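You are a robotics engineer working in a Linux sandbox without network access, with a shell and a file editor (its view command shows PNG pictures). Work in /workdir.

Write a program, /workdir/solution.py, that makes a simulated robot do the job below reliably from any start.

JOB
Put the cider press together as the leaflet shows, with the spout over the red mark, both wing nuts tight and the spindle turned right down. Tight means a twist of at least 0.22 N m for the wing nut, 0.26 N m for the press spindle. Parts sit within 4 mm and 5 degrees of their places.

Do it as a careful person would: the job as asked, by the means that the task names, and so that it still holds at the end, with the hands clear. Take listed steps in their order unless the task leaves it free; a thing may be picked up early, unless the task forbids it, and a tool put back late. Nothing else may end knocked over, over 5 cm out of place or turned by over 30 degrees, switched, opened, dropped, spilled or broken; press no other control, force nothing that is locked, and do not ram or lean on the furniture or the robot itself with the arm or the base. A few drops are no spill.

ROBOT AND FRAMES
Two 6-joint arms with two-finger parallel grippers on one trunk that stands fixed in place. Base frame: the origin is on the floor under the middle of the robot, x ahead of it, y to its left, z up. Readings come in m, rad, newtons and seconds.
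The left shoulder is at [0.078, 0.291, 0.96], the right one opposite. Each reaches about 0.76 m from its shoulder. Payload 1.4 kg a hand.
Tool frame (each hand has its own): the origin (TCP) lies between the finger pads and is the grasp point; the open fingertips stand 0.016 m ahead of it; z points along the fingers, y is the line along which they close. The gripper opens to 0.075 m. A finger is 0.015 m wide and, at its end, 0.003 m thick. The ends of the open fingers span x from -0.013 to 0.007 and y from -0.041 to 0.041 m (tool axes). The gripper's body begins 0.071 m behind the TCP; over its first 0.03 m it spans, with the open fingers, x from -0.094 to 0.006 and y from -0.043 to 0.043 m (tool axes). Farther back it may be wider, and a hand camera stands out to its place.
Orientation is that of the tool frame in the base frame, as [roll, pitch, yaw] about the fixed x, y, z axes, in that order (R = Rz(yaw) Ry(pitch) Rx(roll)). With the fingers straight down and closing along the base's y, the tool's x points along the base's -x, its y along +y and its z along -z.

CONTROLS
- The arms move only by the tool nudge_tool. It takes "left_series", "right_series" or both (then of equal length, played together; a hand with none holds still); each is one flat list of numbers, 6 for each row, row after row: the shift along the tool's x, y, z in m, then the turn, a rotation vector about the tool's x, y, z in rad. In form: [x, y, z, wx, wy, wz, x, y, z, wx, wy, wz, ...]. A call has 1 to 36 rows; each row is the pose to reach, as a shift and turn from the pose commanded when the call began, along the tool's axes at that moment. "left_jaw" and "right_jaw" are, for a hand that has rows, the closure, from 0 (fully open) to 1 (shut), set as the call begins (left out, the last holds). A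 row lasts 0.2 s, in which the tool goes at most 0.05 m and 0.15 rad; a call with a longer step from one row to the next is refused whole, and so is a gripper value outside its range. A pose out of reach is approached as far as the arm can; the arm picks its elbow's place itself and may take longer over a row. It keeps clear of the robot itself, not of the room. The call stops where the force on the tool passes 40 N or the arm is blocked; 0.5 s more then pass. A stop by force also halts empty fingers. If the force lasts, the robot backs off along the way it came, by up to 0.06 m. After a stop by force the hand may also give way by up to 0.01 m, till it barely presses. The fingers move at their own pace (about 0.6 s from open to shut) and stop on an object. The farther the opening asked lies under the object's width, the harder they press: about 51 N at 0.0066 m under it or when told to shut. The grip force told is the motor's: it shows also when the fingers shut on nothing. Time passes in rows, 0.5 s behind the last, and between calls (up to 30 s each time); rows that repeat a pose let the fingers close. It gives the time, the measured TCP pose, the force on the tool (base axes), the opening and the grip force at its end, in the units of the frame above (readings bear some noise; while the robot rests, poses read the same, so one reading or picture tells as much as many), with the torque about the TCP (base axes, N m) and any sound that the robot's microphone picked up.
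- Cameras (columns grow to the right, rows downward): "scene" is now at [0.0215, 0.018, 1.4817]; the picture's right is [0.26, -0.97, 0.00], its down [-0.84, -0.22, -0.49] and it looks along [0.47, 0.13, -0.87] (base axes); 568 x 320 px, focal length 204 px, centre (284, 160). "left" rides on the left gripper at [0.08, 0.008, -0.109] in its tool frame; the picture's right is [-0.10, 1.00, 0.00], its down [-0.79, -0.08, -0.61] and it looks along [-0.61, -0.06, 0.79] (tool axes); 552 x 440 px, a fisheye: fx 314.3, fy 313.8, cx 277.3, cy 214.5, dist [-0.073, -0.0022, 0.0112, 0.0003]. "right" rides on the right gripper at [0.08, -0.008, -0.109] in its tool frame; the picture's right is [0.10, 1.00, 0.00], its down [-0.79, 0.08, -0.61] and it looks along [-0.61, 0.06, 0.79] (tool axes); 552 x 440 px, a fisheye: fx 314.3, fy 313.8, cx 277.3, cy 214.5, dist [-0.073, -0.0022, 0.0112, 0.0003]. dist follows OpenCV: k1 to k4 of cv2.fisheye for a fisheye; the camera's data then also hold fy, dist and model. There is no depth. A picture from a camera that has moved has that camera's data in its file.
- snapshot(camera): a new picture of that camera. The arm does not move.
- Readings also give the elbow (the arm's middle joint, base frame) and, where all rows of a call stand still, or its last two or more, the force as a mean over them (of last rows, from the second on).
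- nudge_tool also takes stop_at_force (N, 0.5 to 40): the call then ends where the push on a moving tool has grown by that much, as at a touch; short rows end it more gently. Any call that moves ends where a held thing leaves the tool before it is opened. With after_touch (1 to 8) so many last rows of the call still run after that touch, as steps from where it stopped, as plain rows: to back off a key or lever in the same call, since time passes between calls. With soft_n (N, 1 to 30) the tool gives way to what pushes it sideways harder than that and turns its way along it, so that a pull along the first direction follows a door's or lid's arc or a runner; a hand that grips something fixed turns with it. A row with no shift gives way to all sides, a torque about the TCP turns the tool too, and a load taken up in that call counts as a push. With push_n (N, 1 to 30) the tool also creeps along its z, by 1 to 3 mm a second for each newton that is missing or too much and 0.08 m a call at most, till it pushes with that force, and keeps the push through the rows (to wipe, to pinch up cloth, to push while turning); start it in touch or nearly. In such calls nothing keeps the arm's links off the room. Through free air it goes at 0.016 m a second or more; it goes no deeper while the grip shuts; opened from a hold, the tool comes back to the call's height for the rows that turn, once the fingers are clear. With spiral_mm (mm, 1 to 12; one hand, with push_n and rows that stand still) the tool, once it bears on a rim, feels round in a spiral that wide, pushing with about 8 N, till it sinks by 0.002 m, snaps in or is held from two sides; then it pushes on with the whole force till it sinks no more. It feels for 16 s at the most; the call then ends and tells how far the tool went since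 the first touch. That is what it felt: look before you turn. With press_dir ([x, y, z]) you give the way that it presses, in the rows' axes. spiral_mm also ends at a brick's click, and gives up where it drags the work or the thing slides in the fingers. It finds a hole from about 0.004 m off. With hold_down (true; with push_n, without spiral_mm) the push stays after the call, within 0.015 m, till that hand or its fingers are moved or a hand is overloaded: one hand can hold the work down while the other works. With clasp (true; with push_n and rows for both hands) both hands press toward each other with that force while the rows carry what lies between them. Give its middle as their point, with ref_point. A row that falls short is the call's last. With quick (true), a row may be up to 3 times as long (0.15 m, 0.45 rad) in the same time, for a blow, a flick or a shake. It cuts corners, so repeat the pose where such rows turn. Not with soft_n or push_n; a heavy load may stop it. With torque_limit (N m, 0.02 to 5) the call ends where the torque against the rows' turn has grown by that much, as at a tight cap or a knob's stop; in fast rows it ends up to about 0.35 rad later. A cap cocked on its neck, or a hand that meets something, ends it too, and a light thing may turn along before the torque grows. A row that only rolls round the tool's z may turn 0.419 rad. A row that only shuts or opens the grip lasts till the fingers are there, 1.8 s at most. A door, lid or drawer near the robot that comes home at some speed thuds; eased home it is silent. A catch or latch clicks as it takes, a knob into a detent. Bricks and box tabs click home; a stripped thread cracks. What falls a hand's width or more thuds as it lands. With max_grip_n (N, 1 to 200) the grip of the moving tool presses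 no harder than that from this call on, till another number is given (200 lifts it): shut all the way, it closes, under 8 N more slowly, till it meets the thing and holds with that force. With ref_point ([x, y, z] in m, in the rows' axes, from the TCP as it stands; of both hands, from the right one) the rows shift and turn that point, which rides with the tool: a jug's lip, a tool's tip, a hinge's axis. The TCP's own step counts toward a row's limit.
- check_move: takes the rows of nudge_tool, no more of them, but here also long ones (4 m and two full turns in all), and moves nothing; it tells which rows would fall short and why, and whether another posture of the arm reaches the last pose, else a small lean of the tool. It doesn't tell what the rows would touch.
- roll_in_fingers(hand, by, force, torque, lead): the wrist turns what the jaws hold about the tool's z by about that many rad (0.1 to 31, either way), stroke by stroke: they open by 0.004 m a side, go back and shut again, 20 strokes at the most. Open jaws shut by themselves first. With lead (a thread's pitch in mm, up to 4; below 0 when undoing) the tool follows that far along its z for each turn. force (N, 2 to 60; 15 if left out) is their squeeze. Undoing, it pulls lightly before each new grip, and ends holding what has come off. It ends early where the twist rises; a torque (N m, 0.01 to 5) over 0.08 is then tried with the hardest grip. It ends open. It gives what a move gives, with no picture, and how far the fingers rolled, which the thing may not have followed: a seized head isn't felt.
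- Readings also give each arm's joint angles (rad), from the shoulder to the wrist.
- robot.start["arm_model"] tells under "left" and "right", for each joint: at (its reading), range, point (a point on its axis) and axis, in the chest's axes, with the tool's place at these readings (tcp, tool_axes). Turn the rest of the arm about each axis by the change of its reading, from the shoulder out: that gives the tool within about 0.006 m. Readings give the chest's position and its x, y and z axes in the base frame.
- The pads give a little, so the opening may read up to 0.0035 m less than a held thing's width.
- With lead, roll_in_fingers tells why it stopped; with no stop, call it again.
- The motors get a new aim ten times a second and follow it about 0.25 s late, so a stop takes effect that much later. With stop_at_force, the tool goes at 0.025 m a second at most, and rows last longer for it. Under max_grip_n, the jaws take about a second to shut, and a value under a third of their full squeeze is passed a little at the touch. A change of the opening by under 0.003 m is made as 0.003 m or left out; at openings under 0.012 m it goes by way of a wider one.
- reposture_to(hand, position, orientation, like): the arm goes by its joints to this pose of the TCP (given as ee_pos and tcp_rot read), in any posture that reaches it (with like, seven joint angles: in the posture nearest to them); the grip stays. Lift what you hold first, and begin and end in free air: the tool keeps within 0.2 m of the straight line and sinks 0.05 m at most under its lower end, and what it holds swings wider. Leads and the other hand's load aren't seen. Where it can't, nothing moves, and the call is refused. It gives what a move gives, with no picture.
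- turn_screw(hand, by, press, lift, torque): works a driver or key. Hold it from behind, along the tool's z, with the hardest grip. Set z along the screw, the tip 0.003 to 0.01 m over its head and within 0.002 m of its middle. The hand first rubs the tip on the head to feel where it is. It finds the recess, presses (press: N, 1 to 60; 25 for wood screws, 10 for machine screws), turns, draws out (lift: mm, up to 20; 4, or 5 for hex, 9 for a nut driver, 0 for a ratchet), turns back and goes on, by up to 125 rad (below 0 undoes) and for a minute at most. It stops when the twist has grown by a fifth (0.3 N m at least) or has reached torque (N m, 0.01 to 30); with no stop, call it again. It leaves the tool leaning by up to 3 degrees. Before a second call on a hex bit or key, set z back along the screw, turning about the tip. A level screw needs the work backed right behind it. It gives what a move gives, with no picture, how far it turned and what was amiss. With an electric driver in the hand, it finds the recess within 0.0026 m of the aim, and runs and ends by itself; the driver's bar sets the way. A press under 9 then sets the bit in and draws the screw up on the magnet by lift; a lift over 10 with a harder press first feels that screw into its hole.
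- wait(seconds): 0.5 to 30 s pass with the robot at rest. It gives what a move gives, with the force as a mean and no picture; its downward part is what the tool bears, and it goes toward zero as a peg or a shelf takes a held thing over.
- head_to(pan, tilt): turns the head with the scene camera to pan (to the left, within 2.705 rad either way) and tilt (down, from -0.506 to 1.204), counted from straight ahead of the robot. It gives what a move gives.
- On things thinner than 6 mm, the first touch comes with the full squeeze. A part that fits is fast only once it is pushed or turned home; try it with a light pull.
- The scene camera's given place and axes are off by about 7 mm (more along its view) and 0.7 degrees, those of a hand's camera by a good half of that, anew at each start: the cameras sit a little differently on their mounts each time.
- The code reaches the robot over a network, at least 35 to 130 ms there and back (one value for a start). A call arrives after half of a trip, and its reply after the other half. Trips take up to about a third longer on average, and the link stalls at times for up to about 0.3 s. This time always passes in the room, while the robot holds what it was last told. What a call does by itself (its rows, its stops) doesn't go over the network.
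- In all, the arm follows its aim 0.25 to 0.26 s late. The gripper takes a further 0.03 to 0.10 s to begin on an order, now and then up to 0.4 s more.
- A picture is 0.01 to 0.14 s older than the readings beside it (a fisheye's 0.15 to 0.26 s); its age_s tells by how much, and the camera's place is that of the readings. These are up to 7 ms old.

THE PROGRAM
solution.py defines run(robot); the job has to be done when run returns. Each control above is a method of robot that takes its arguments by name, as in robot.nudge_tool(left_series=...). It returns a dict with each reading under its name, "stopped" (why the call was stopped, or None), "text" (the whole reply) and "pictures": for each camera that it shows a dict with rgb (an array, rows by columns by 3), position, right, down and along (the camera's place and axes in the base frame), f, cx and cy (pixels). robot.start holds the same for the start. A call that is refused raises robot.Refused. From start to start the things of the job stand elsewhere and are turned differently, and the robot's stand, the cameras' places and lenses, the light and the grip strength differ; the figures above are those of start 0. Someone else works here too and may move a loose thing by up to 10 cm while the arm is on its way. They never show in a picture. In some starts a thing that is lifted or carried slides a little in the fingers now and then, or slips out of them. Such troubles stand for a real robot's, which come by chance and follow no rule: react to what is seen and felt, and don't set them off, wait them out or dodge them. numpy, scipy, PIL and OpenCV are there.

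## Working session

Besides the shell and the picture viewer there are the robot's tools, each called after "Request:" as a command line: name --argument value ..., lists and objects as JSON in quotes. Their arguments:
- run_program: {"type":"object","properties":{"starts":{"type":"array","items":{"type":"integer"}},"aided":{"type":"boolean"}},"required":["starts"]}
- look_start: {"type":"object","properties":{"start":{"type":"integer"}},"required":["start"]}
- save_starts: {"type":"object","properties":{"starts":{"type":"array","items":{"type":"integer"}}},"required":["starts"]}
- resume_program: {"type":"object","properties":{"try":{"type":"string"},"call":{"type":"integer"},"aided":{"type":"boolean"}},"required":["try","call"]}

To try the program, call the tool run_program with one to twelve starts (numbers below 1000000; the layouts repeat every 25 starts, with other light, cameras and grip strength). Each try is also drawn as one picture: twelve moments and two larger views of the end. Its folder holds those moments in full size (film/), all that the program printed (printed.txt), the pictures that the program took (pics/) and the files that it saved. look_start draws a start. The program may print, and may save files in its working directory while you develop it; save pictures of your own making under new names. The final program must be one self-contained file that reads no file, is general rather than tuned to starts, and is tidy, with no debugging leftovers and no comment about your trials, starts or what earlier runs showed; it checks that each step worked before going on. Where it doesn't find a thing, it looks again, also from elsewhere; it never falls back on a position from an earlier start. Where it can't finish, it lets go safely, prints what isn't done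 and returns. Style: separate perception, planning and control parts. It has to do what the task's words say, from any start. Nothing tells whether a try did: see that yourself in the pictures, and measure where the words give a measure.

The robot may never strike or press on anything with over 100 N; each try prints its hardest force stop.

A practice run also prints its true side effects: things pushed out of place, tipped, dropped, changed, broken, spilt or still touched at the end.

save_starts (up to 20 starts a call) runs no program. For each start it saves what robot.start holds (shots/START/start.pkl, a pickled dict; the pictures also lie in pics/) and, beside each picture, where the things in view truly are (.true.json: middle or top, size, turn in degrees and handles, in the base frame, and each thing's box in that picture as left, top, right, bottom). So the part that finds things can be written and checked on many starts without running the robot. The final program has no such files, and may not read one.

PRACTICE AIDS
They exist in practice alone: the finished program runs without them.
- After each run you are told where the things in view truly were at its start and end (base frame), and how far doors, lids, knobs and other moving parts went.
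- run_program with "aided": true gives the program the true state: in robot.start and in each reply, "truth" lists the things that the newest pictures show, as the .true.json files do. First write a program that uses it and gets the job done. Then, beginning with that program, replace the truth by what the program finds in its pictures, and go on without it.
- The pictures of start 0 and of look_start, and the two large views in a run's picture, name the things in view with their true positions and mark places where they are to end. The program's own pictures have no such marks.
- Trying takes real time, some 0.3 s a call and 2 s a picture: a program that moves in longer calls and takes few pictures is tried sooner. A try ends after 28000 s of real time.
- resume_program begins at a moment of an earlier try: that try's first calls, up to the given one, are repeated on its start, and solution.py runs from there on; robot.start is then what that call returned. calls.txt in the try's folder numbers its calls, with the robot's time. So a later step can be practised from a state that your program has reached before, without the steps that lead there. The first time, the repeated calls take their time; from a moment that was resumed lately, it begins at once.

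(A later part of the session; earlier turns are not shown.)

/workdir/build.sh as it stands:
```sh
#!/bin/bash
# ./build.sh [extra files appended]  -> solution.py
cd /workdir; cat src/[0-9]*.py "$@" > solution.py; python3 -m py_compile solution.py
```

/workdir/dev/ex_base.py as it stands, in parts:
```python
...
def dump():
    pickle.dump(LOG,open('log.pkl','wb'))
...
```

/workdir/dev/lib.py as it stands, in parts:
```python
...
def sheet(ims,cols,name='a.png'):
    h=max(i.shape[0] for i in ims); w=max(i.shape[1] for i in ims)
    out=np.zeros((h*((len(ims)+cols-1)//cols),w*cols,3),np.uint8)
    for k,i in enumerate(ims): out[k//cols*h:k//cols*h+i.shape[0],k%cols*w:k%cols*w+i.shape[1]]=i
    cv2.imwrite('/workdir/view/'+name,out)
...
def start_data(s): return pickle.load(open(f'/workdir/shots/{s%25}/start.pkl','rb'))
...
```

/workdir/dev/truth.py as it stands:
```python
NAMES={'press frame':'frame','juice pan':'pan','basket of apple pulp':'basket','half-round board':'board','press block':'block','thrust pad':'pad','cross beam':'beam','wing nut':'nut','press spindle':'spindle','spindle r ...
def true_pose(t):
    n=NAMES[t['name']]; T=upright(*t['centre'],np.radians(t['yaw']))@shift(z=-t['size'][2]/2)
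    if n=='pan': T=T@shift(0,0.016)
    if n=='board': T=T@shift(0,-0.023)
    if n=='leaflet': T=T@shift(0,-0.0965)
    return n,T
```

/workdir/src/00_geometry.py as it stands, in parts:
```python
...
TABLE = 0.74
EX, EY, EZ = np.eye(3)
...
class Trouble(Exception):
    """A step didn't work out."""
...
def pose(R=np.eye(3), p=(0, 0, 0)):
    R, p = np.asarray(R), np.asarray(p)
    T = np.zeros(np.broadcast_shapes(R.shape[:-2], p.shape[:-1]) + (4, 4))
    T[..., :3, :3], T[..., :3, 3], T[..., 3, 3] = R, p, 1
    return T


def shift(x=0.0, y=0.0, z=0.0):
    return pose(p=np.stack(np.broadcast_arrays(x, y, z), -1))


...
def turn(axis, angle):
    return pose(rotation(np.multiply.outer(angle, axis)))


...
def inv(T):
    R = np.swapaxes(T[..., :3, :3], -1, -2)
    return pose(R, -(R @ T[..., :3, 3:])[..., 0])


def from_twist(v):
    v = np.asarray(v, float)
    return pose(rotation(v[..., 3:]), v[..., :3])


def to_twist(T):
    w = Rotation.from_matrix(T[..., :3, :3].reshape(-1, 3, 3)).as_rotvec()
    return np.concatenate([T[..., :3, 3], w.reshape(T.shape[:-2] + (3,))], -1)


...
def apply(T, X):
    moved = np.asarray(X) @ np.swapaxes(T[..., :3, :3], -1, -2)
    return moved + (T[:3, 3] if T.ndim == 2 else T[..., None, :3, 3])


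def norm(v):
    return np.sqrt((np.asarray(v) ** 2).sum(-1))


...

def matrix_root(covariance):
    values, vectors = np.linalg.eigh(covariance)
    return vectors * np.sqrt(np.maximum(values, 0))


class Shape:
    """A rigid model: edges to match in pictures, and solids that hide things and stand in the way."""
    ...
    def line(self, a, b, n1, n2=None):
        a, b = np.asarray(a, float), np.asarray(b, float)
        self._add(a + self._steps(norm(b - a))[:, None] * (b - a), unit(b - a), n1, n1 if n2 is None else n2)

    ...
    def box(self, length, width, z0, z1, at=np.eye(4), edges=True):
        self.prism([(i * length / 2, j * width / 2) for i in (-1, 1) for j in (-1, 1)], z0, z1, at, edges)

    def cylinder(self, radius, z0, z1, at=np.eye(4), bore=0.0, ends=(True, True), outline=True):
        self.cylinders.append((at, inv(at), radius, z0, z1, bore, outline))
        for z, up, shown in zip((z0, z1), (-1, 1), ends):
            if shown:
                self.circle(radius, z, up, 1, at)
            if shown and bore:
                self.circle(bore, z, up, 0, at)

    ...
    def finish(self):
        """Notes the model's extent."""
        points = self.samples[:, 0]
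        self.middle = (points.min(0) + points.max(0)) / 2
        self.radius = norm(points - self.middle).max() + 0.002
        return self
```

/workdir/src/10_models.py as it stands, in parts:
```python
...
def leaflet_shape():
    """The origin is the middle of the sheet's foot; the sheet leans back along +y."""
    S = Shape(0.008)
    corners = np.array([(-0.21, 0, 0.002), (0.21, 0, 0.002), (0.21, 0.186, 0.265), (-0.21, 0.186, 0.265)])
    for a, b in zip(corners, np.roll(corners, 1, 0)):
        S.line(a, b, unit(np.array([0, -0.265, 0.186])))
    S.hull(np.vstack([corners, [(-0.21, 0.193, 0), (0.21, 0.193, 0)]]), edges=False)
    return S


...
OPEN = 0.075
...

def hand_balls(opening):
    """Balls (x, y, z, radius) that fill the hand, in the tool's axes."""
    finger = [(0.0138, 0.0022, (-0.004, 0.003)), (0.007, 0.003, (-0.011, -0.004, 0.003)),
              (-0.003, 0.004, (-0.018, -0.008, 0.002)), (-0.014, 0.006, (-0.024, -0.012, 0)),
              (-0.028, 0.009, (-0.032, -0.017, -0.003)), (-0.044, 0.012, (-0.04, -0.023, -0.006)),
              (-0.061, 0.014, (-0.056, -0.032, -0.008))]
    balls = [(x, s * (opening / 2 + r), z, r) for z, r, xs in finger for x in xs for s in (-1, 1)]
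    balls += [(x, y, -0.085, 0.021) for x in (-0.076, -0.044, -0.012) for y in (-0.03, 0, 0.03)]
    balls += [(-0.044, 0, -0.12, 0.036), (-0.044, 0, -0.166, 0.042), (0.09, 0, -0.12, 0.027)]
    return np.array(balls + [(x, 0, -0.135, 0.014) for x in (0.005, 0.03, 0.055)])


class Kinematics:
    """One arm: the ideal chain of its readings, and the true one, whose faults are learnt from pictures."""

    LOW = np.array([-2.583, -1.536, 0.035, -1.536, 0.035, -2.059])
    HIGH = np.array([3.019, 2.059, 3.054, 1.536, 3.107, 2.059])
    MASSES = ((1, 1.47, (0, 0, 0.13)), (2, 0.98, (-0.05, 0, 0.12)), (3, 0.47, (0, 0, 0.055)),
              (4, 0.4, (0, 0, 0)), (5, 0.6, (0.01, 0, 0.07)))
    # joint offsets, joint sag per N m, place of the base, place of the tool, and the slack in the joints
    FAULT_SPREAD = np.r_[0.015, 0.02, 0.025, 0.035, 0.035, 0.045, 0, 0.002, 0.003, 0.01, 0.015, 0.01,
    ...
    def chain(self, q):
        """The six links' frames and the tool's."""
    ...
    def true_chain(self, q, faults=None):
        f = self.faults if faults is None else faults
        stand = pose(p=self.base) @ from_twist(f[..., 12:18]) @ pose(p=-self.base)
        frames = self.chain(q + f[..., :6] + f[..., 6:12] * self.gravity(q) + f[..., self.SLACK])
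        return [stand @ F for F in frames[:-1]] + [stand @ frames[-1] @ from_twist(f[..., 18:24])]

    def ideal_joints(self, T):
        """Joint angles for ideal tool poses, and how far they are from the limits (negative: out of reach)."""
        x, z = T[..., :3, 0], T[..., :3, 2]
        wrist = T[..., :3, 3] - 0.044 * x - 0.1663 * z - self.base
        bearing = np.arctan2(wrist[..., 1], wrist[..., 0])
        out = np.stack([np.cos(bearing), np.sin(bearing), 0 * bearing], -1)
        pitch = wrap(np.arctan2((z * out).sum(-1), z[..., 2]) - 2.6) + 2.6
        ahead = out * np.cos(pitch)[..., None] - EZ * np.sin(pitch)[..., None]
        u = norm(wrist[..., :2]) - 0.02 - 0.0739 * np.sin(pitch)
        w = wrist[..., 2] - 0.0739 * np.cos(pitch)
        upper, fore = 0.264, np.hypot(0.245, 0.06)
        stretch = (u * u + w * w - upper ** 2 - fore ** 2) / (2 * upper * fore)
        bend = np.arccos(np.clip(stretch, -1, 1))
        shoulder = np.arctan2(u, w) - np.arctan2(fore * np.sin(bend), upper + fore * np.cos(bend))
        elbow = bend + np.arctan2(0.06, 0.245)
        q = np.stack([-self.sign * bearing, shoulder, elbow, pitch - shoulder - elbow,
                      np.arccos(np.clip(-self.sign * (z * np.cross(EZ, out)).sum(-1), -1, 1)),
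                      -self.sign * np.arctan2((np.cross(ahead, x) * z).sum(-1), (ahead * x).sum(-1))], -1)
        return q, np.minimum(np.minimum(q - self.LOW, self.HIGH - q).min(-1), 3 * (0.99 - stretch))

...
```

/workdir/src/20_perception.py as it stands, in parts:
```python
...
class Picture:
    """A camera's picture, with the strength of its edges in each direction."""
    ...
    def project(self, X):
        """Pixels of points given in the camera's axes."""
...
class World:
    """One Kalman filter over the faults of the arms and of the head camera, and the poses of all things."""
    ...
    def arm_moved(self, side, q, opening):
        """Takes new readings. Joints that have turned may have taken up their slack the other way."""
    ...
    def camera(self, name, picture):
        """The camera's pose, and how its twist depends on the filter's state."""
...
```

View /workdir/view/a.png

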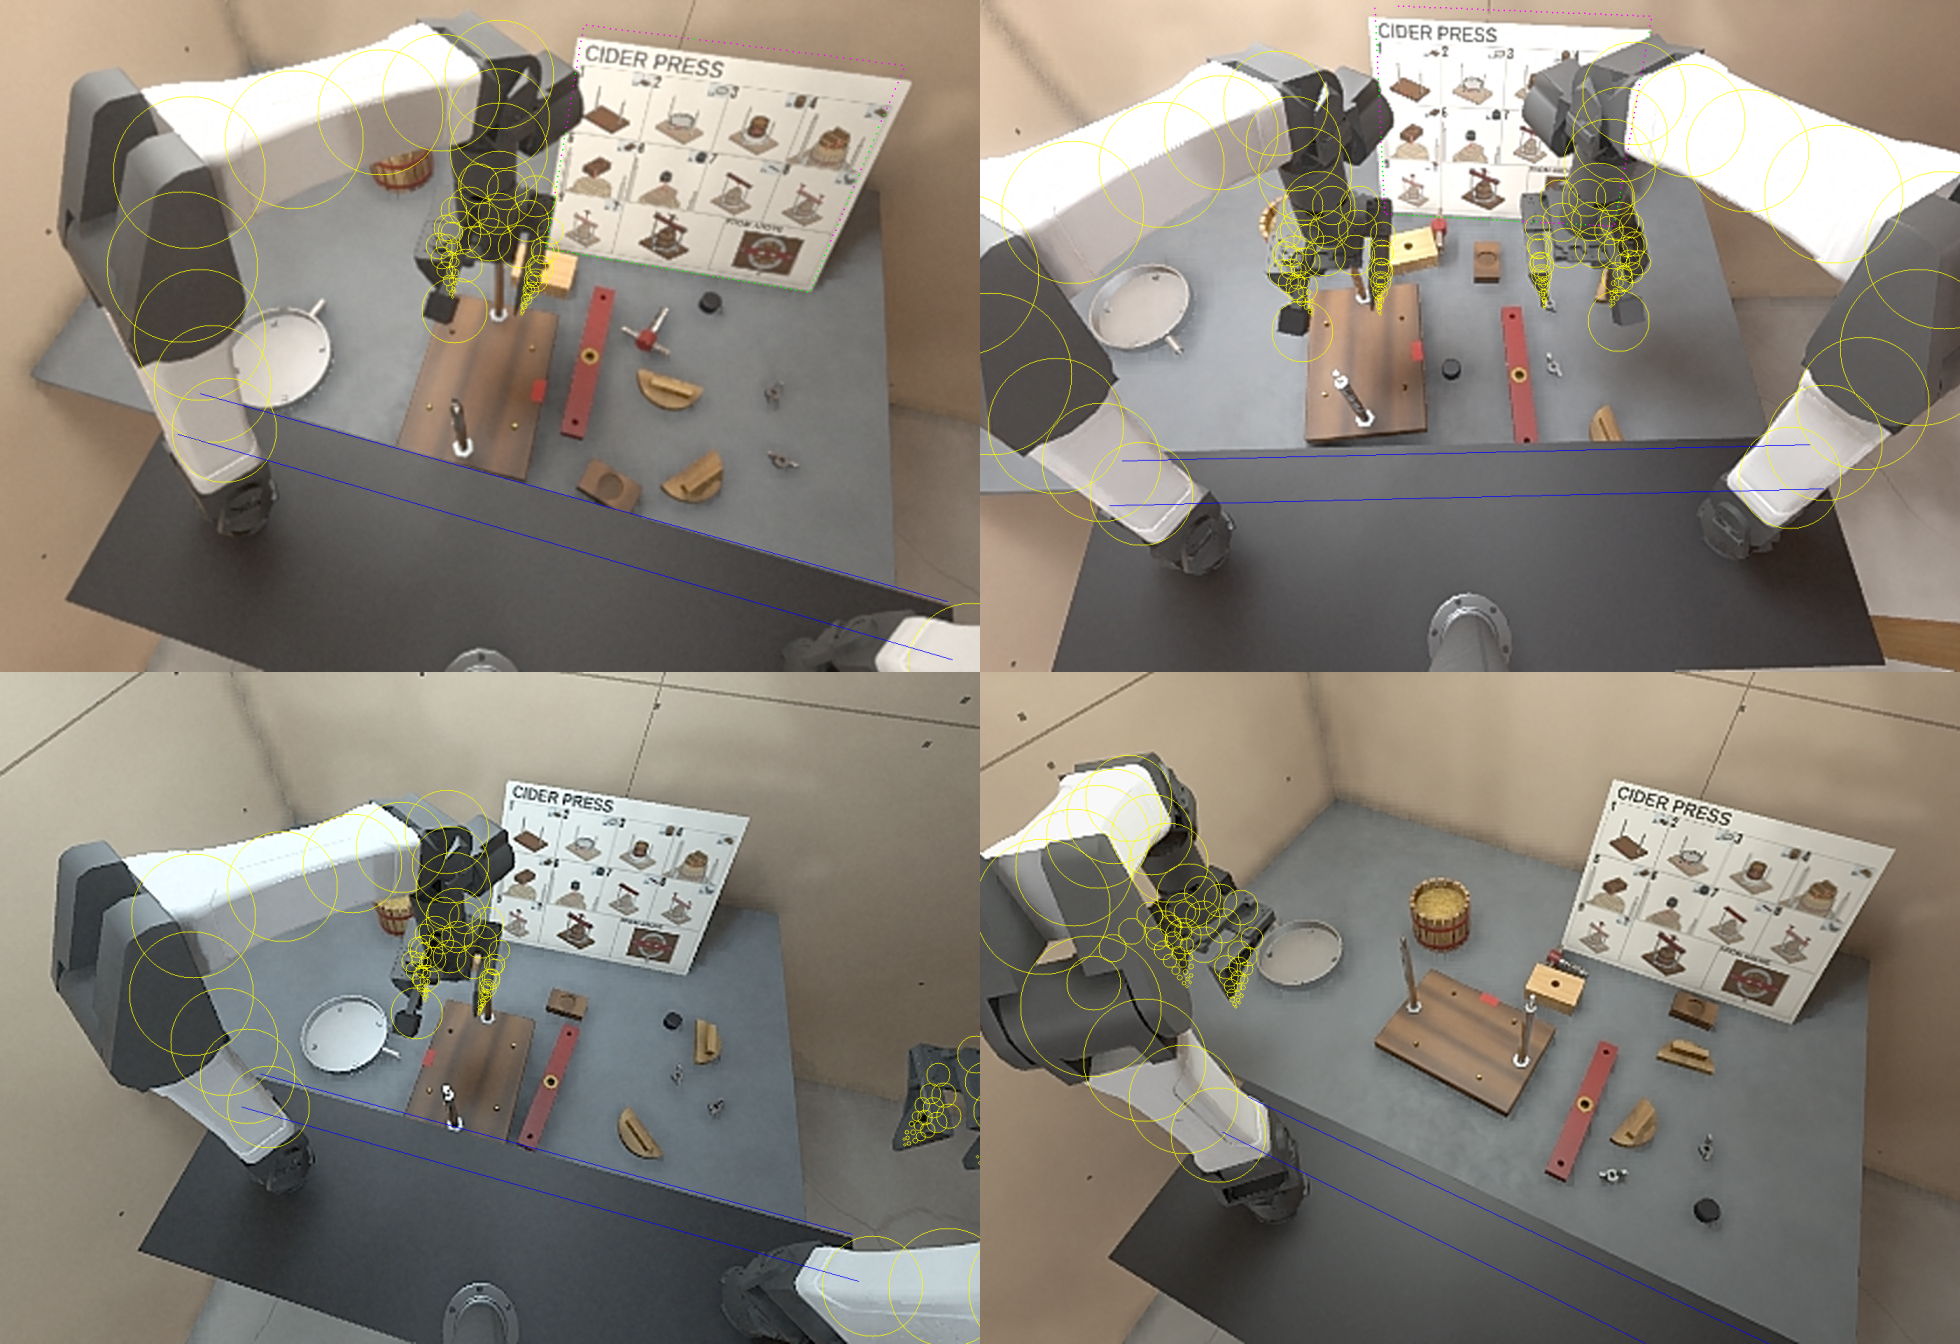

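```bash
cd /workdir && python3 - <<'EOF'
s=open('src/10_models.py').read()
s=s.replace("(0.21, 0.186, 0.265), (-0.21, 0.186, 0.265)","(0.21, 0.154, 0.265), (-0.21, 0.154, 0.265)").replace("np.array([0, -0.265, 0.186])","np.array([0, -0.265, 0.154])")
a=s.index("def hand_balls"); b=s.index("class Kinematics")
s=s[:a]+'''def hand_balls():
    """Balls that fill the shut hand: x, y, z in the tool's axes, radius, and the share of the opening that adds to y."""
    finger = [(0.0138, 0.0022, (-0.004, 0.003)), (0.007, 0.003, (-0.011, -0.004, 0.003)),
              (-0.003, 0.004, (-0.018, -0.008, 0.002)), (-0.014, 0.006, (-0.024, -0.012, 0)),
              (-0.028, 0.009, (-0.032, -0.017, -0.003)), (-0.044, 0.012, (-0.04, -0.023, -0.006)),
              (-0.061, 0.014, (-0.056, -0.032, -0.008))]
    balls = [(x, s * r, z, r, s / 2) for z, r, xs in finger for x in xs for s in (-1, 1)]
    balls += [(x, y, -0.087, 0.023, 0) for x in (-0.074, -0.044, -0.014) for y in (-0.028, 0, 0.028)]
    balls += [(-0.044, 0, -0.12, 0.04, 0), (-0.044, 0, -0.166, 0.045, 0), (0.088, 0, -0.118, 0.026, 0)]
    return np.array(balls + [(x, 0, -0.135, 0.016, 0) for x in (0.005, 0.03, 0.055)])


def platform_shape():
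    S = Shape(0.05)
    S.box(0.4, 1.0, TABLE, 0.9, shift(-0.038))
    S.cylinder(0.05, 0.9, 1.5, shift(-0.03))
    return S.finish()


HAND_BALLS, PLATFORM = hand_balls(), platform_shape()


'''+s[b:]
s=s.replace('''    def ideal_joints(self, T):''','''    def balls(self, q, opening):
        """Centres and radii of balls that fill the hand, the wrist and the forearm, and the tool's pose."""
        frames = self.true_chain(q)
        hand = HAND_BALLS[:, :3] + np.multiply.outer(np.multiply.outer(opening, HAND_BALLS[:, 4]), EY)
        wrist = [(0, 0, 0.02), (0, -0.045 * self.sign, 0), (0.04, 0, 0.07)]
        forearm = [(-0.06, 0, z) for z in (0.02, 0.08, 0.14, 0.2)]
        centres = [apply(frames[6], hand), apply(frames[3], wrist), apply(frames[2], forearm)]
        return np.concatenate(centres, -2), np.r_[HAND_BALLS[:, 3], [0.045] * 7], frames[6]

    def ideal_joints(self, T):''')
open('src/10_models.py','w').write(s)
s=open('src/00_geometry.py').read()
s=s.replace('''def matrix_root''','''def between(A, B, share):
    """Poses on the straight way from A to B."""
    return A @ from_twist(np.multiply.outer(share, to_twist(inv(A) @ B)))


def gap(A, B):
    """The distance and the angle between two poses."""
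    twist = to_twist(inv(A) @ B)
    return norm(twist[..., :3]), norm(twist[..., 3:])


def matrix_root''')
open('src/00_geometry.py','w').write(s)
EOF
cat > src/40_control.py <<'EOF'


# ======================================================================== control

class Hand:
    """One arm with its gripper and camera. Poses are true ones, unless they are called readings or aims."""

    def __init__(self, robot, world, side):
        self.robot, self.world, self.side = robot, world, side
        self.arm = world.arms[side]
        self._read(robot.start)
        self.aim = self.reading
        self.nominal_mount = inv(self.reading) @ Picture(robot.start["pictures"][side]).given

    @property
    def tool(self):
        return self.world.tool(self.side)

    @property
    def joints(self):
        return self.world.joints[self.side]

    def _read(self, reply):
        def value(name):
            return np.array(reply[f"{self.side}_{name}"], float)

        self.reply = reply
        self.reading = pose(Rotation.from_euler("xyz", value("tcp_rot")).as_matrix(), value("ee_pos"))
        self.force, self.moment, self.opening = value("force"), value("moment"), float(value("gripper_width"))
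        self.world.arm_moved(self.side, self.arm.ideal_joints(self.reading)[0], self.opening)

    def readings_for(self, T):
        q, margin = self.arm.joints(T)
        if np.min(margin) < 0:
            raise Trouble(f"a pose is out of the {self.side} arm's reach")
        return self.arm.chain(q)[-1]

    def send(self, aims, opening=None, **options):
        """Runs through the aims, one a row. Returns why the robot stopped, or None."""
        if opening is not None:
            options[f"{self.side}_jaw"] = float(np.clip(1 - opening / OPEN, 0, 1))
        for first in range(0, len(aims), 36):
            part = np.asarray(aims[first:first + 36])
            options[f"{self.side}_series"] = to_twist(inv(self.aim) @ part).ravel().tolist()
            self._read(self.robot.nudge_tool(**options))
            distance, angle = gap(part[-1], self.reading)
            astray = distance > 0.025 or angle > 0.3
            self.aim = self.reading if self.reply["stopped"] or astray or "push_n" in options else part[-1]
            if self.reply["stopped"] or astray:
                return self.reply["stopped"] or "the arm fell short"
        return None

    def paced(self, aims, speed, rests=1):
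        """Picks rows from closely spaced aims: at most that many m a row, with a gentle start and end."""
        aims = np.concatenate([self.aim[None], aims])
        distance, angle = gap(aims[:-1], aims[1:])
        progress = np.r_[0, np.cumsum(np.maximum(distance / speed, angle / min(4 * speed, 0.12)))]
        count = int(np.ceil(progress[-1])) + 1
        steps = np.minimum(np.minimum(np.arange(count), np.arange(count)[::-1]) + 1, 2)
        rows = []
        for at in np.cumsum(steps) / steps.sum() * progress[-1]:
            i = min(np.searchsorted(progress, at, "right"), len(aims) - 1)
            rows.append(between(aims[i - 1], aims[i], min(1, (at - progress[i - 1]) / (progress[i] - progress[i - 1] + 1e-12))))
        return rows + [aims[-1]] * rests

    def travel(self, path, speed=0.04, opening=None):
        """Goes through joint angles in free air."""
        corners = [self.arm.ideal_joints(self.aim)[0]] + list(path)
        q = np.vstack([np.linspace(a, b, 30)[1:] for a, b in zip(corners, corners[1:])])
        stopped = self.send(self.paced(self.arm.chain(q)[-1], speed), opening)
        if stopped:
            raise Trouble(f"the {self.side} arm was stopped on its way: {stopped}")

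    def slide(self, T, speed=0.01, **options):
        """Goes straight to a pose. Returns why the robot stopped, or None."""
        aims = between(self.aim, self.readings_for(T), np.linspace(0, 1, 11)[1:])
        return self.send(self.paced(aims, speed), **options)

    def look(self):
        picture = Picture(self.robot.snapshot(camera=self.side)["pictures"][self.side])
        self.reading = picture.given @ inv(self.nominal_mount)
        self.world.arm_moved(self.side, self.arm.ideal_joints(self.reading)[0], self.opening)
        return picture
EOF
cat > dev/ex4.py <<'EOF'


import pickle
def aimed(arm, p, roll=0, extra=0.0, side_lean=0):
    a = np.arctan2(*(np.array(p) - arm.base)[1::-1])
    leans = np.radians(np.arange(0, 90, 1.)) + extra
    T = shift(*p) @ turn(EZ, a) @ turn(EX, side_lean) @ turn(EY, -leans) @ turn(EZ, roll) @ turn(EY, np.pi)
    q, m = arm.ideal_joints(T)
    return q[np.argmax(m > 0.08)]

def run(robot):
    W = World(); H = {s: Hand(robot, W, s) for s in ('left', 'right')}
    LOG = []
    def snap(cam):
        d = robot.snapshot(camera=cam); LOG.append((cam, d['pictures'][cam], d.get('truth')))
    for c in ('scene', 'left', 'right'): LOG.append((c, robot.start['pictures'][c], robot.start.get('truth')))
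    for s, h in H.items():
        p = h.reading[:3, 3]
        up = aimed(h.arm, (p[0], p[1], max(p[2], 1.03)))
        h.travel([up, aimed(h.arm, (0.22, 0.52 * h.arm.sign, 1.06))])
    robot.head_to(pan=0.15, tilt=1.0); snap('scene')
    for s, spots in (('left', [(0.27, 0.45), (0.45, 0.45), (0.55, 0.35), (0.55, 0.15), (0.42, 0.15), (0.27, 0.15)]),
                     ('right', [(0.26, -0.28), (0.42, -0.28), (0.55, -0.26), (0.55, -0.06), (0.41, -0.04), (0.26, -0.04)])):
        h = H[s]
        for x, y in spots:
            p = np.array((x, y, 1.02)); a = np.arctan2(*(p - h.arm.base)[1::-1])
            h.travel([aimed(h.arm, p, roll=-a)]); snap(s)
        h.travel([aimed(h.arm, (0.22, 0.52 * h.arm.sign, 1.06))])
    pickle.dump(LOG, open('log.pkl', 'wb'))
EOF
./build.sh dev/ex4.py
```

```text
(no output)
```

Request:
run_program --starts '[0,2,4]' --aided true

```text
start 0: the program ran to its end; ended at 41 s after 30 calls; force stops 0; side effects: none; picture: runs/007_start0/film.png
truly, at the start (base frame, m): press frame middle [0.294, 0.11, 0.844], turned 180.0 degrees; juice pan middle [0.302, 0.341, 0.752], turned -8.0 degrees; basket of apple pulp middle [0.606, 0.355, 0.785], turned 15.0 degrees; half-round board middle [0.253, -0.183, 0.756], turned 44.0 degrees; half-round board middle [0.461, -0.299, 0.756], turned 180.0 degrees; press block middle [0.474, -0.029, 0.751], turned -5.0 degrees; thrust pad middle [0.49, -0.231, 0.751], turned -33.0 degrees; cross beam middle [0.308, -0.029, 0.749], turned -9.0 degrees; wing nut middle [0.341, -0.313, 0.75], turned -33.0 degrees; wing nut middle [0.382, -0.246, 0.75], turned 178.0 degrees; press spindle middle [0.541, 0.179, 0.787], turned -96.0 degrees; spindle rest middle [0.541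, 0.179, 0.757], turned -96.0 degrees
truly, at the end (base frame, m): press frame middle [0.294, 0.11, 0.844], turned 180.0 degrees; juice pan middle [0.302, 0.341, 0.752], turned -8.0 degrees; basket of apple pulp middle [0.606, 0.355, 0.785], turned 15.0 degrees; half-round board middle [0.253, -0.183, 0.756], turned 44.0 degrees; half-round board middle [0.461, -0.299, 0.756], turned 180.0 degrees; press block middle [0.474, -0.029, 0.751], turned -5.0 degrees; thrust pad middle [0.49, -0.231, 0.751], turned -33.0 degrees; cross beam middle [0.308, -0.029, 0.749], turned -9.0 degrees; wing nut middle [0.341, -0.313, 0.75], turned -33.0 degrees; wing nut middle [0.382, -0.246, 0.75], turned 178.0 degrees; press spindle middle [0.541, 0.179, 0.787], turned -96.0 degrees

start 2: the program ran to its end; ended at 39 s after 30 calls; force stops 0; side effects: none; picture: runs/007_start2/film.png
truly, at the start (base frame, m): press frame middle [0.491, 0.094, 0.844], turned -89.0 degrees; juice pan middle [0.496, 0.402, 0.752], turned 65.0 degrees; basket of apple pulp middle [0.707, 0.341, 0.785], turned 64.0 degrees; half-round board middle [0.576, -0.415, 0.756], turned -162.0 degrees; half-round board middle [0.637, -0.27, 0.756], turned -81.0 degrees; press block middle [0.345, -0.016, 0.751], turned -20.0 degrees; thrust pad middle [0.341, -0.187, 0.751], turned -163.0 degrees; cross beam middle [0.52, -0.111, 0.749], turned 8.0 degrees; wing nut middle [0.345, -0.119, 0.75], turned 148.0 degrees; wing nut middle [0.402, -0.205, 0.75], turned 152.0 degrees; press spindle middle [0.699, 0.064, 0.751], turned 45.0 degrees
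truly, at the end (base frame, m): press frame middle [0.491, 0.094, 0.844], turned -89.0 degrees; juice pan middle [0.496, 0.402, 0.752], turned 65.0 degrees; basket of apple pulp middle [0.707, 0.341, 0.785], turned 64.0 degrees; half-round board middle [0.576, -0.415, 0.756], turned -162.0 degrees; half-round board middle [0.637, -0.27, 0.756], turned -81.0 degrees; press block middle [0.345, -0.016, 0.751], turned -20.0 degrees; thrust pad middle [0.341, -0.187, 0.751], turned -163.0 degrees; cross beam middle [0.52, -0.111, 0.749], turned 8.0 degrees; wing nut middle [0.345, -0.119, 0.75], turned 148.0 degrees; wing nut middle [0.402, -0.205, 0.75], turned 152.0 degrees; press spindle middle [0.699, 0.064, 0.751], turned 45.0 degrees; padded jacket on a hanger middle [-0.231, -0.599, 1.097], turned 178.0 degrees

start 4: the program ran to its end; ended at 41 s after 30 calls; force stops 0; side effects: none; picture: runs/007_start4/film.png
truly, at the start (base frame, m): press frame middle [0.407, 0.243, 0.844], turned -93.0 degrees; juice pan middle [0.382, 0.564, 0.752], turned 142.0 degrees; basket of apple pulp middle [0.688, 0.294, 0.785], turned -148.0 degrees; half-round board middle [0.276, -0.068, 0.756], turned -132.0 degrees; half-round board middle [0.388, -0.028, 0.756], turned -91.0 degrees; press block middle [0.562, -0.062, 0.751], turned 94.0 degrees; thrust pad middle [0.407, -0.24, 0.751], turned -95.0 degrees; cross beam middle [0.402, 0.056, 0.749], turned 178.0 degrees; wing nut middle [0.449, -0.041, 0.75], turned 64.0 degrees; wing nut middle [0.473, -0.146, 0.75], turned -112.0 degrees; press spindle middle [0.594, 0.15, 0.781], turned 125.0 degrees
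truly, at the end (base frame, m): press frame middle [0.407, 0.243, 0.844], turned -93.0 degrees; juice pan middle [0.382, 0.564, 0.752], turned 142.0 degrees; basket of apple pulp middle [0.688, 0.294, 0.785], turned -148.0 degrees; half-round board middle [0.276, -0.068, 0.756], turned -132.0 degrees; half-round board middle [0.388, -0.028, 0.756], turned -91.0 degrees; press block middle [0.562, -0.062, 0.751], turned 94.0 degrees; thrust pad middle [0.407, -0.24, 0.751], turned -95.0 degrees; cross beam middle [0.402, 0.056, 0.749], turned 178.0 degrees; wing nut middle [0.449, -0.041, 0.75], turned 64.0 degrees; wing nut middle [0.473, -0.146, 0.75], turned -112.0 degrees; press spindle middle [0.594, 0.15, 0.781], turned 125.0 degrees
```

```bash
cd /workdir && cat > dev/v2.py <<'EOF'
exec(open('/workdir/dev/lib.py').read())
L=pickle.load(open(sys.argv[1]+'/log.pkl','rb'))
sheet([np.ascontiguousarray(d['rgb'][:340,:,::-1]) for c,d,t in L],4)
EOF
python3 dev/v2.py runs/007_start2
```

```text
(no output)
```

View /workdir/view/a.png

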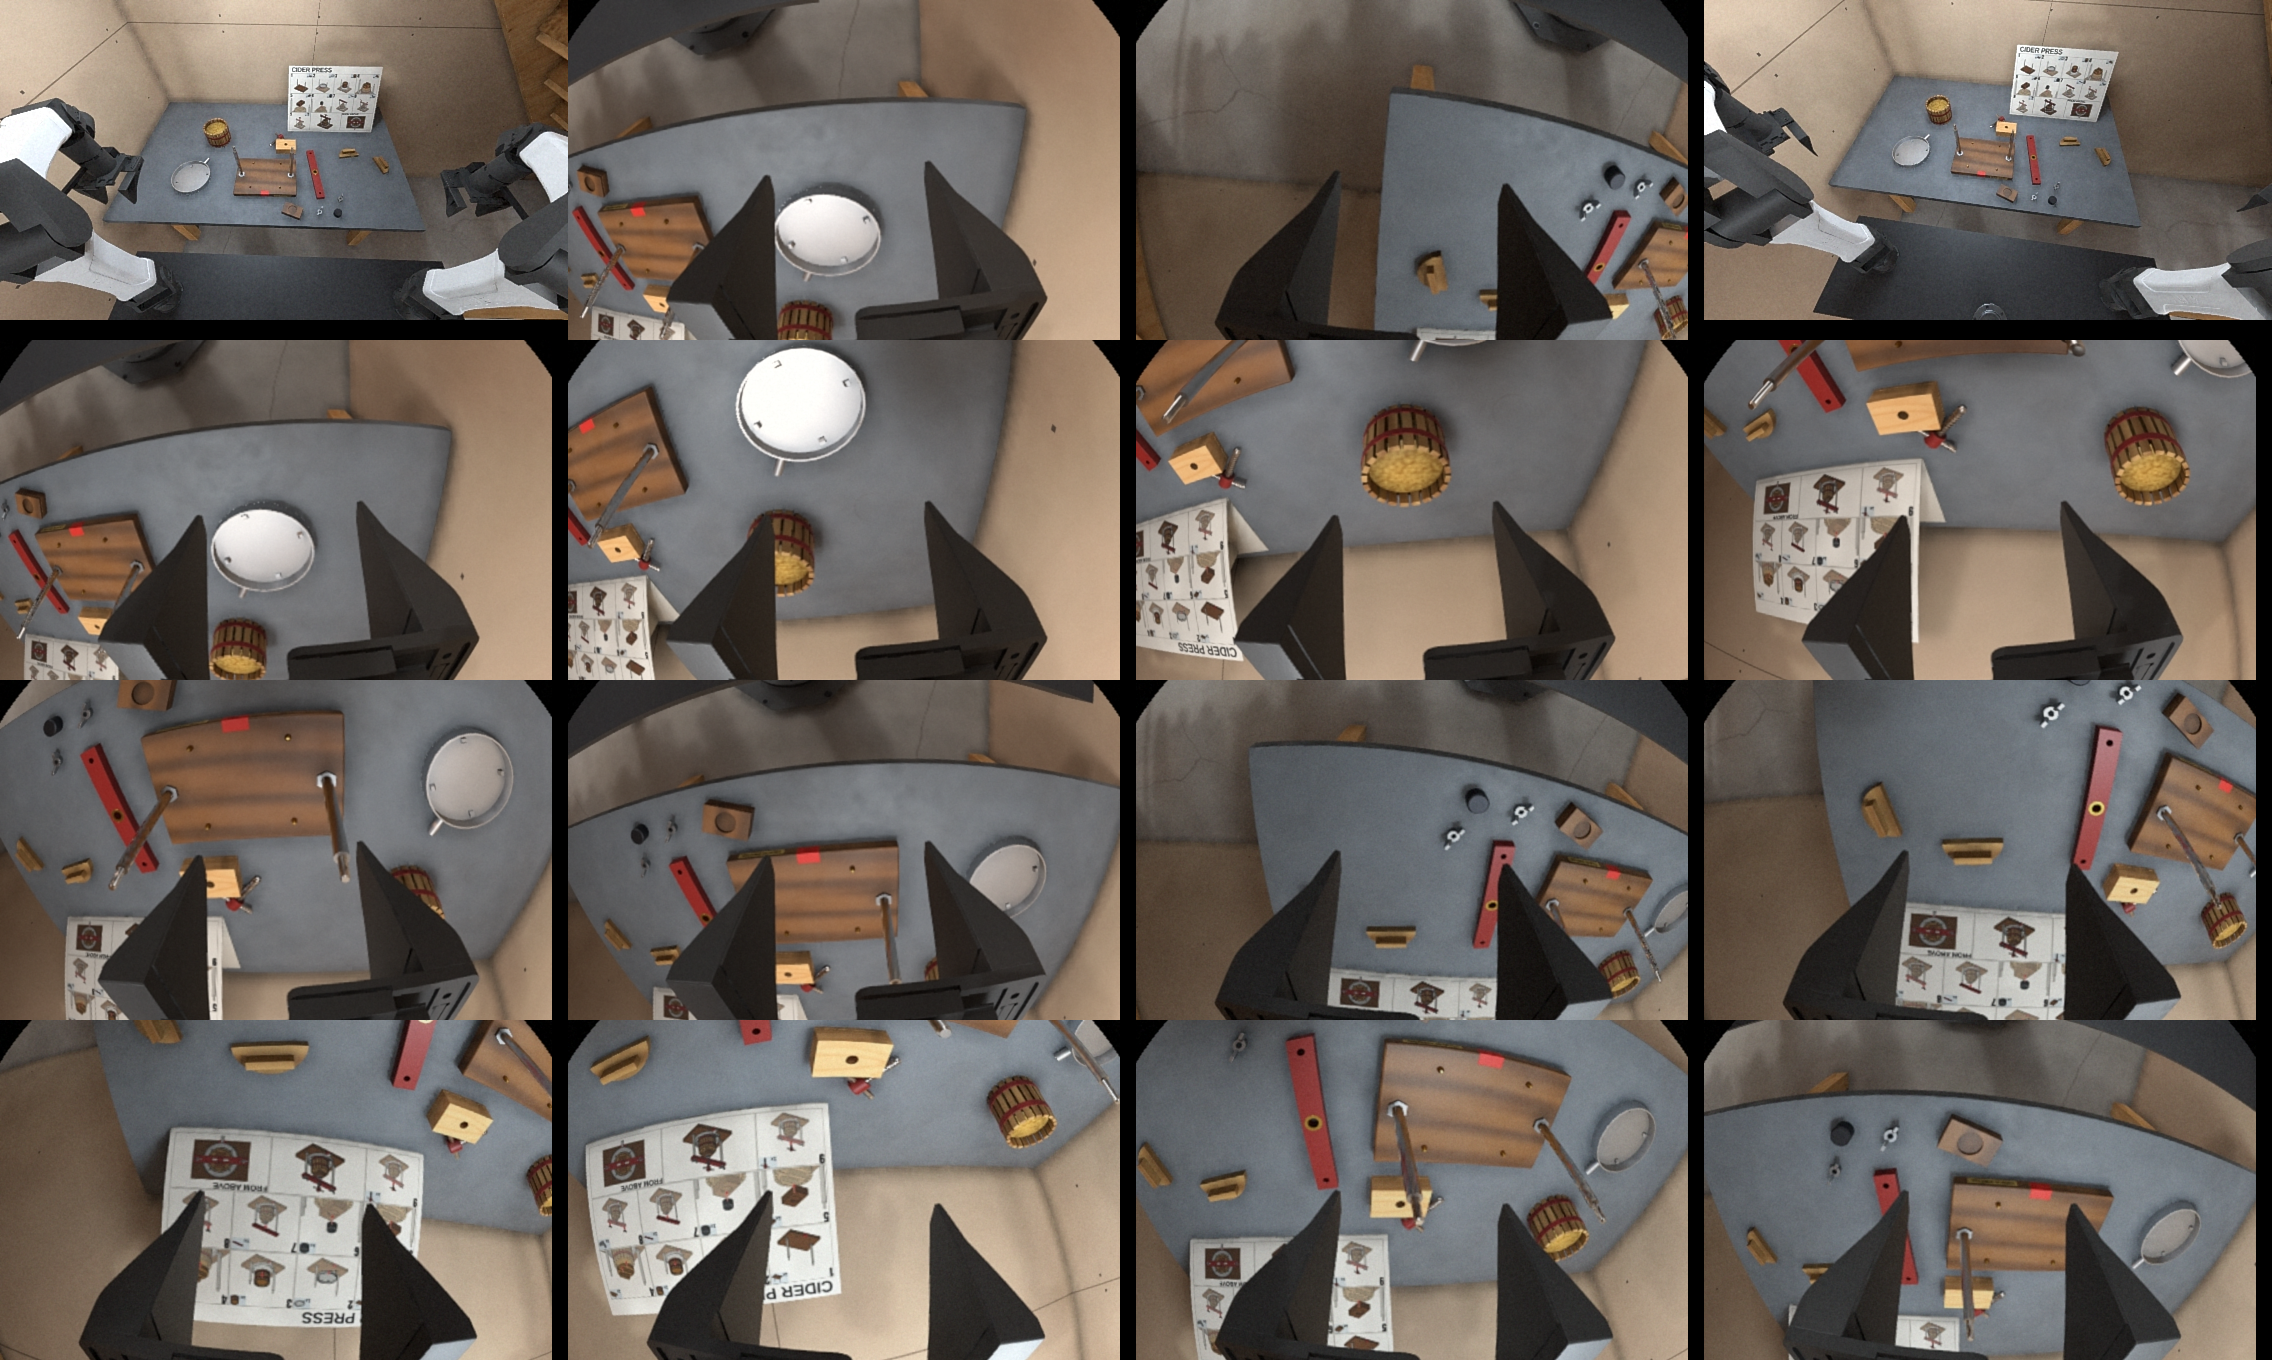

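```bash
cd /workdir && ls -l --time-style=full-iso runs/007_start*/ | grep -v total; ls -l --time-style=full-iso runs/007_start2/pics | head -12; cat runs/007_start2/calls.txt | head -40; cat > dev/v3.py <<'EOF'
exec(open('/workdir/dev/lib.py').read())
# ortho views of the table plane from the scene pictures
ims=[]
for s in range(25):
    st=start_data(s); p=Picture(st['pictures']['scene'])
    X,Y=np.meshgrid(np.arange(1.1,0.0,-0.004),np.arange(0.9,-0.7,-0.004),indexing='ij')
    px=p.project(apply(inv(p.given),np.stack([X,Y,0*X+TABLE],-1).reshape(-1,3))).reshape(X.shape+(2,)).astype(np.float32)
    im=cv2.remap(p.rgb[:,:,::-1],px,None,cv2.INTER_LINEAR)
    for y in (0.7,0.5,0,-0.5): cv2.line(im,(int((0.9-y)/0.004),0),(int((0.9-y)/0.004),400),(0,255,255),1)
    for x in (0.2,0.8): cv2.line(im,(0,int((1.1-x)/0.004)),(400,int((1.1-x)/0.004)),(0,255,255),1)
    cv2.putText(im,str(s),(5,20),0,0.7,(0,0,255),2); ims.append(im)
sheet(ims,5)
EOF
python3 dev/v3.py
```

```text
runs/007_start0/:
-rw-r--r-- 1 agent agent      588 1970-01-01 00:00:00.000000000 +0000 calls.txt
drwxr-xr-x 2 agent agent     4096 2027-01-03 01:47:14.843089853 +0000 film
-rw-r--r-- 1 agent agent  1106888 1970-01-01 00:00:00.000000000 +0000 film.png
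-rw-r--r-- 1 agent agent 11323373 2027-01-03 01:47:04.971090296 +0000 log.pkl
drwxr-xr-x 2 agent agent     4096 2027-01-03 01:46:58.883812313 +0000 pics
-rw-r--r-- 1 agent agent        0 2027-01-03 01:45:46.340884305 +0000 printed.txt
-rw-r--r-- 1 agent agent    42225 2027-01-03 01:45:46.054144767 +0000 solution.py

runs/007_start2/:
-rw-r--r-- 1 agent agent      586 1970-01-01 00:00:00.000000000 +0000 calls.txt
drwxr-xr-x 2 agent agent     4096 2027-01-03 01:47:17.091089752 +0000 film
-rw-r--r-- 1 agent agent  1136495 1970-01-01 00:00:00.000000000 +0000 film.png
-rw-r--r-- 1 agent agent 11322403 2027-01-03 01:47:07.167090198 +0000 log.pkl
drwxr-xr-x 2 agent agent     4096 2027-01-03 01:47:00.754836345 +0000 pics
-rw-r--r-- 1 agent agent        0 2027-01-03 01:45:47.375093781 +0000 printed.txt
-rw-r--r-- 1 agent agent    42225 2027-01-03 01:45:47.095693549 +0000 solution.py

runs/007_start4/:
-rw-r--r-- 1 agent agent      587 1970-01-01 00:00:00.000000000 +0000 calls.txt
drwxr-xr-x 2 agent agent     4096 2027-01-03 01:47:16.691089770 +0000 film
-rw-r--r-- 1 agent agent  1120300 1970-01-01 00:00:00.000000000 +0000 film.png
-rw-r--r-- 1 agent agent 11323103 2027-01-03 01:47:07.435090186 +0000 log.pkl
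drwxr-xr-x 2 agent agent     4096 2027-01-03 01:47:01.562058099 +0000 pics
-rw-r--r-- 1 agent agent        0 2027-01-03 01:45:46.343093827 +0000 printed.txt
-rw-r--r-- 1 agent agent    42225 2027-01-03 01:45:46.054487908 +0000 solution.py
total 5348
-rw-r--r-- 1 agent agent    274 1970-01-01 00:00:00.000000000 +0000 000_left.json
-rw-r--r-- 1 agent agent 313182 1970-01-01 00:00:00.000000000 +0000 000_left.png
-rw-r--r-- 1 agent agent    272 1970-01-01 00:00:00.000000000 +0000 000_right.json
-rw-r--r-- 1 agent agent 359604 1970-01-01 00:00:00.000000000 +0000 000_right.png
-rw-r--r-- 1 agent agent    198 1970-01-01 00:00:00.000000000 +0000 000_scene.json
-rw-r--r-- 1 agent agent 304105 1970-01-01 00:00:00.000000000 +0000 000_scene.png
-rw-r--r-- 1 agent agent    198 1970-01-01 00:00:00.000000000 +0000 005_scene.json
-rw-r--r-- 1 agent agent 302763 1970-01-01 00:00:00.000000000 +0000 005_scene.png
-rw-r--r-- 1 agent agent    273 1970-01-01 00:00:00.000000000 +0000 007_left.json
-rw-r--r-- 1 agent agent 313860 1970-01-01 00:00:00.000000000 +0000 007_left.png
-rw-r--r-- 1 agent agent    274 1970-01-01 00:00:00.000000000 +0000 009_left.json
1 2.9 s nudge_tool
2 5.7 s nudge_tool
3 6.9 s head_to
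4 7.0 s snapshot
5 9.6 s nudge_tool
6 9.7 s snapshot
7 11.7 s nudge_tool
8 11.7 s snapshot
9 13.5 s nudge_tool
10 13.6 s snapshot
11 15.8 s nudge_tool
12 15.9 s snapshot
13 17.7 s nudge_tool
14 17.7 s snapshot
15 19.5 s nudge_tool
16 19.6 s snapshot
17 22.8 s nudge_tool
18 25.4 s nudge_tool
19 25.5 s snapshot
20 27.5 s nudge_tool
21 27.6 s snapshot
22 29.4 s nudge_tool
23 29.4 s snapshot
24 31.6 s nudge_tool
25 31.7 s snapshot
26 33.5 s nudge_tool
27 33.6 s snapshot
28 35.4 s nudge_tool
29 35.5 s snapshot
30 39.3 s nudge_tool
```

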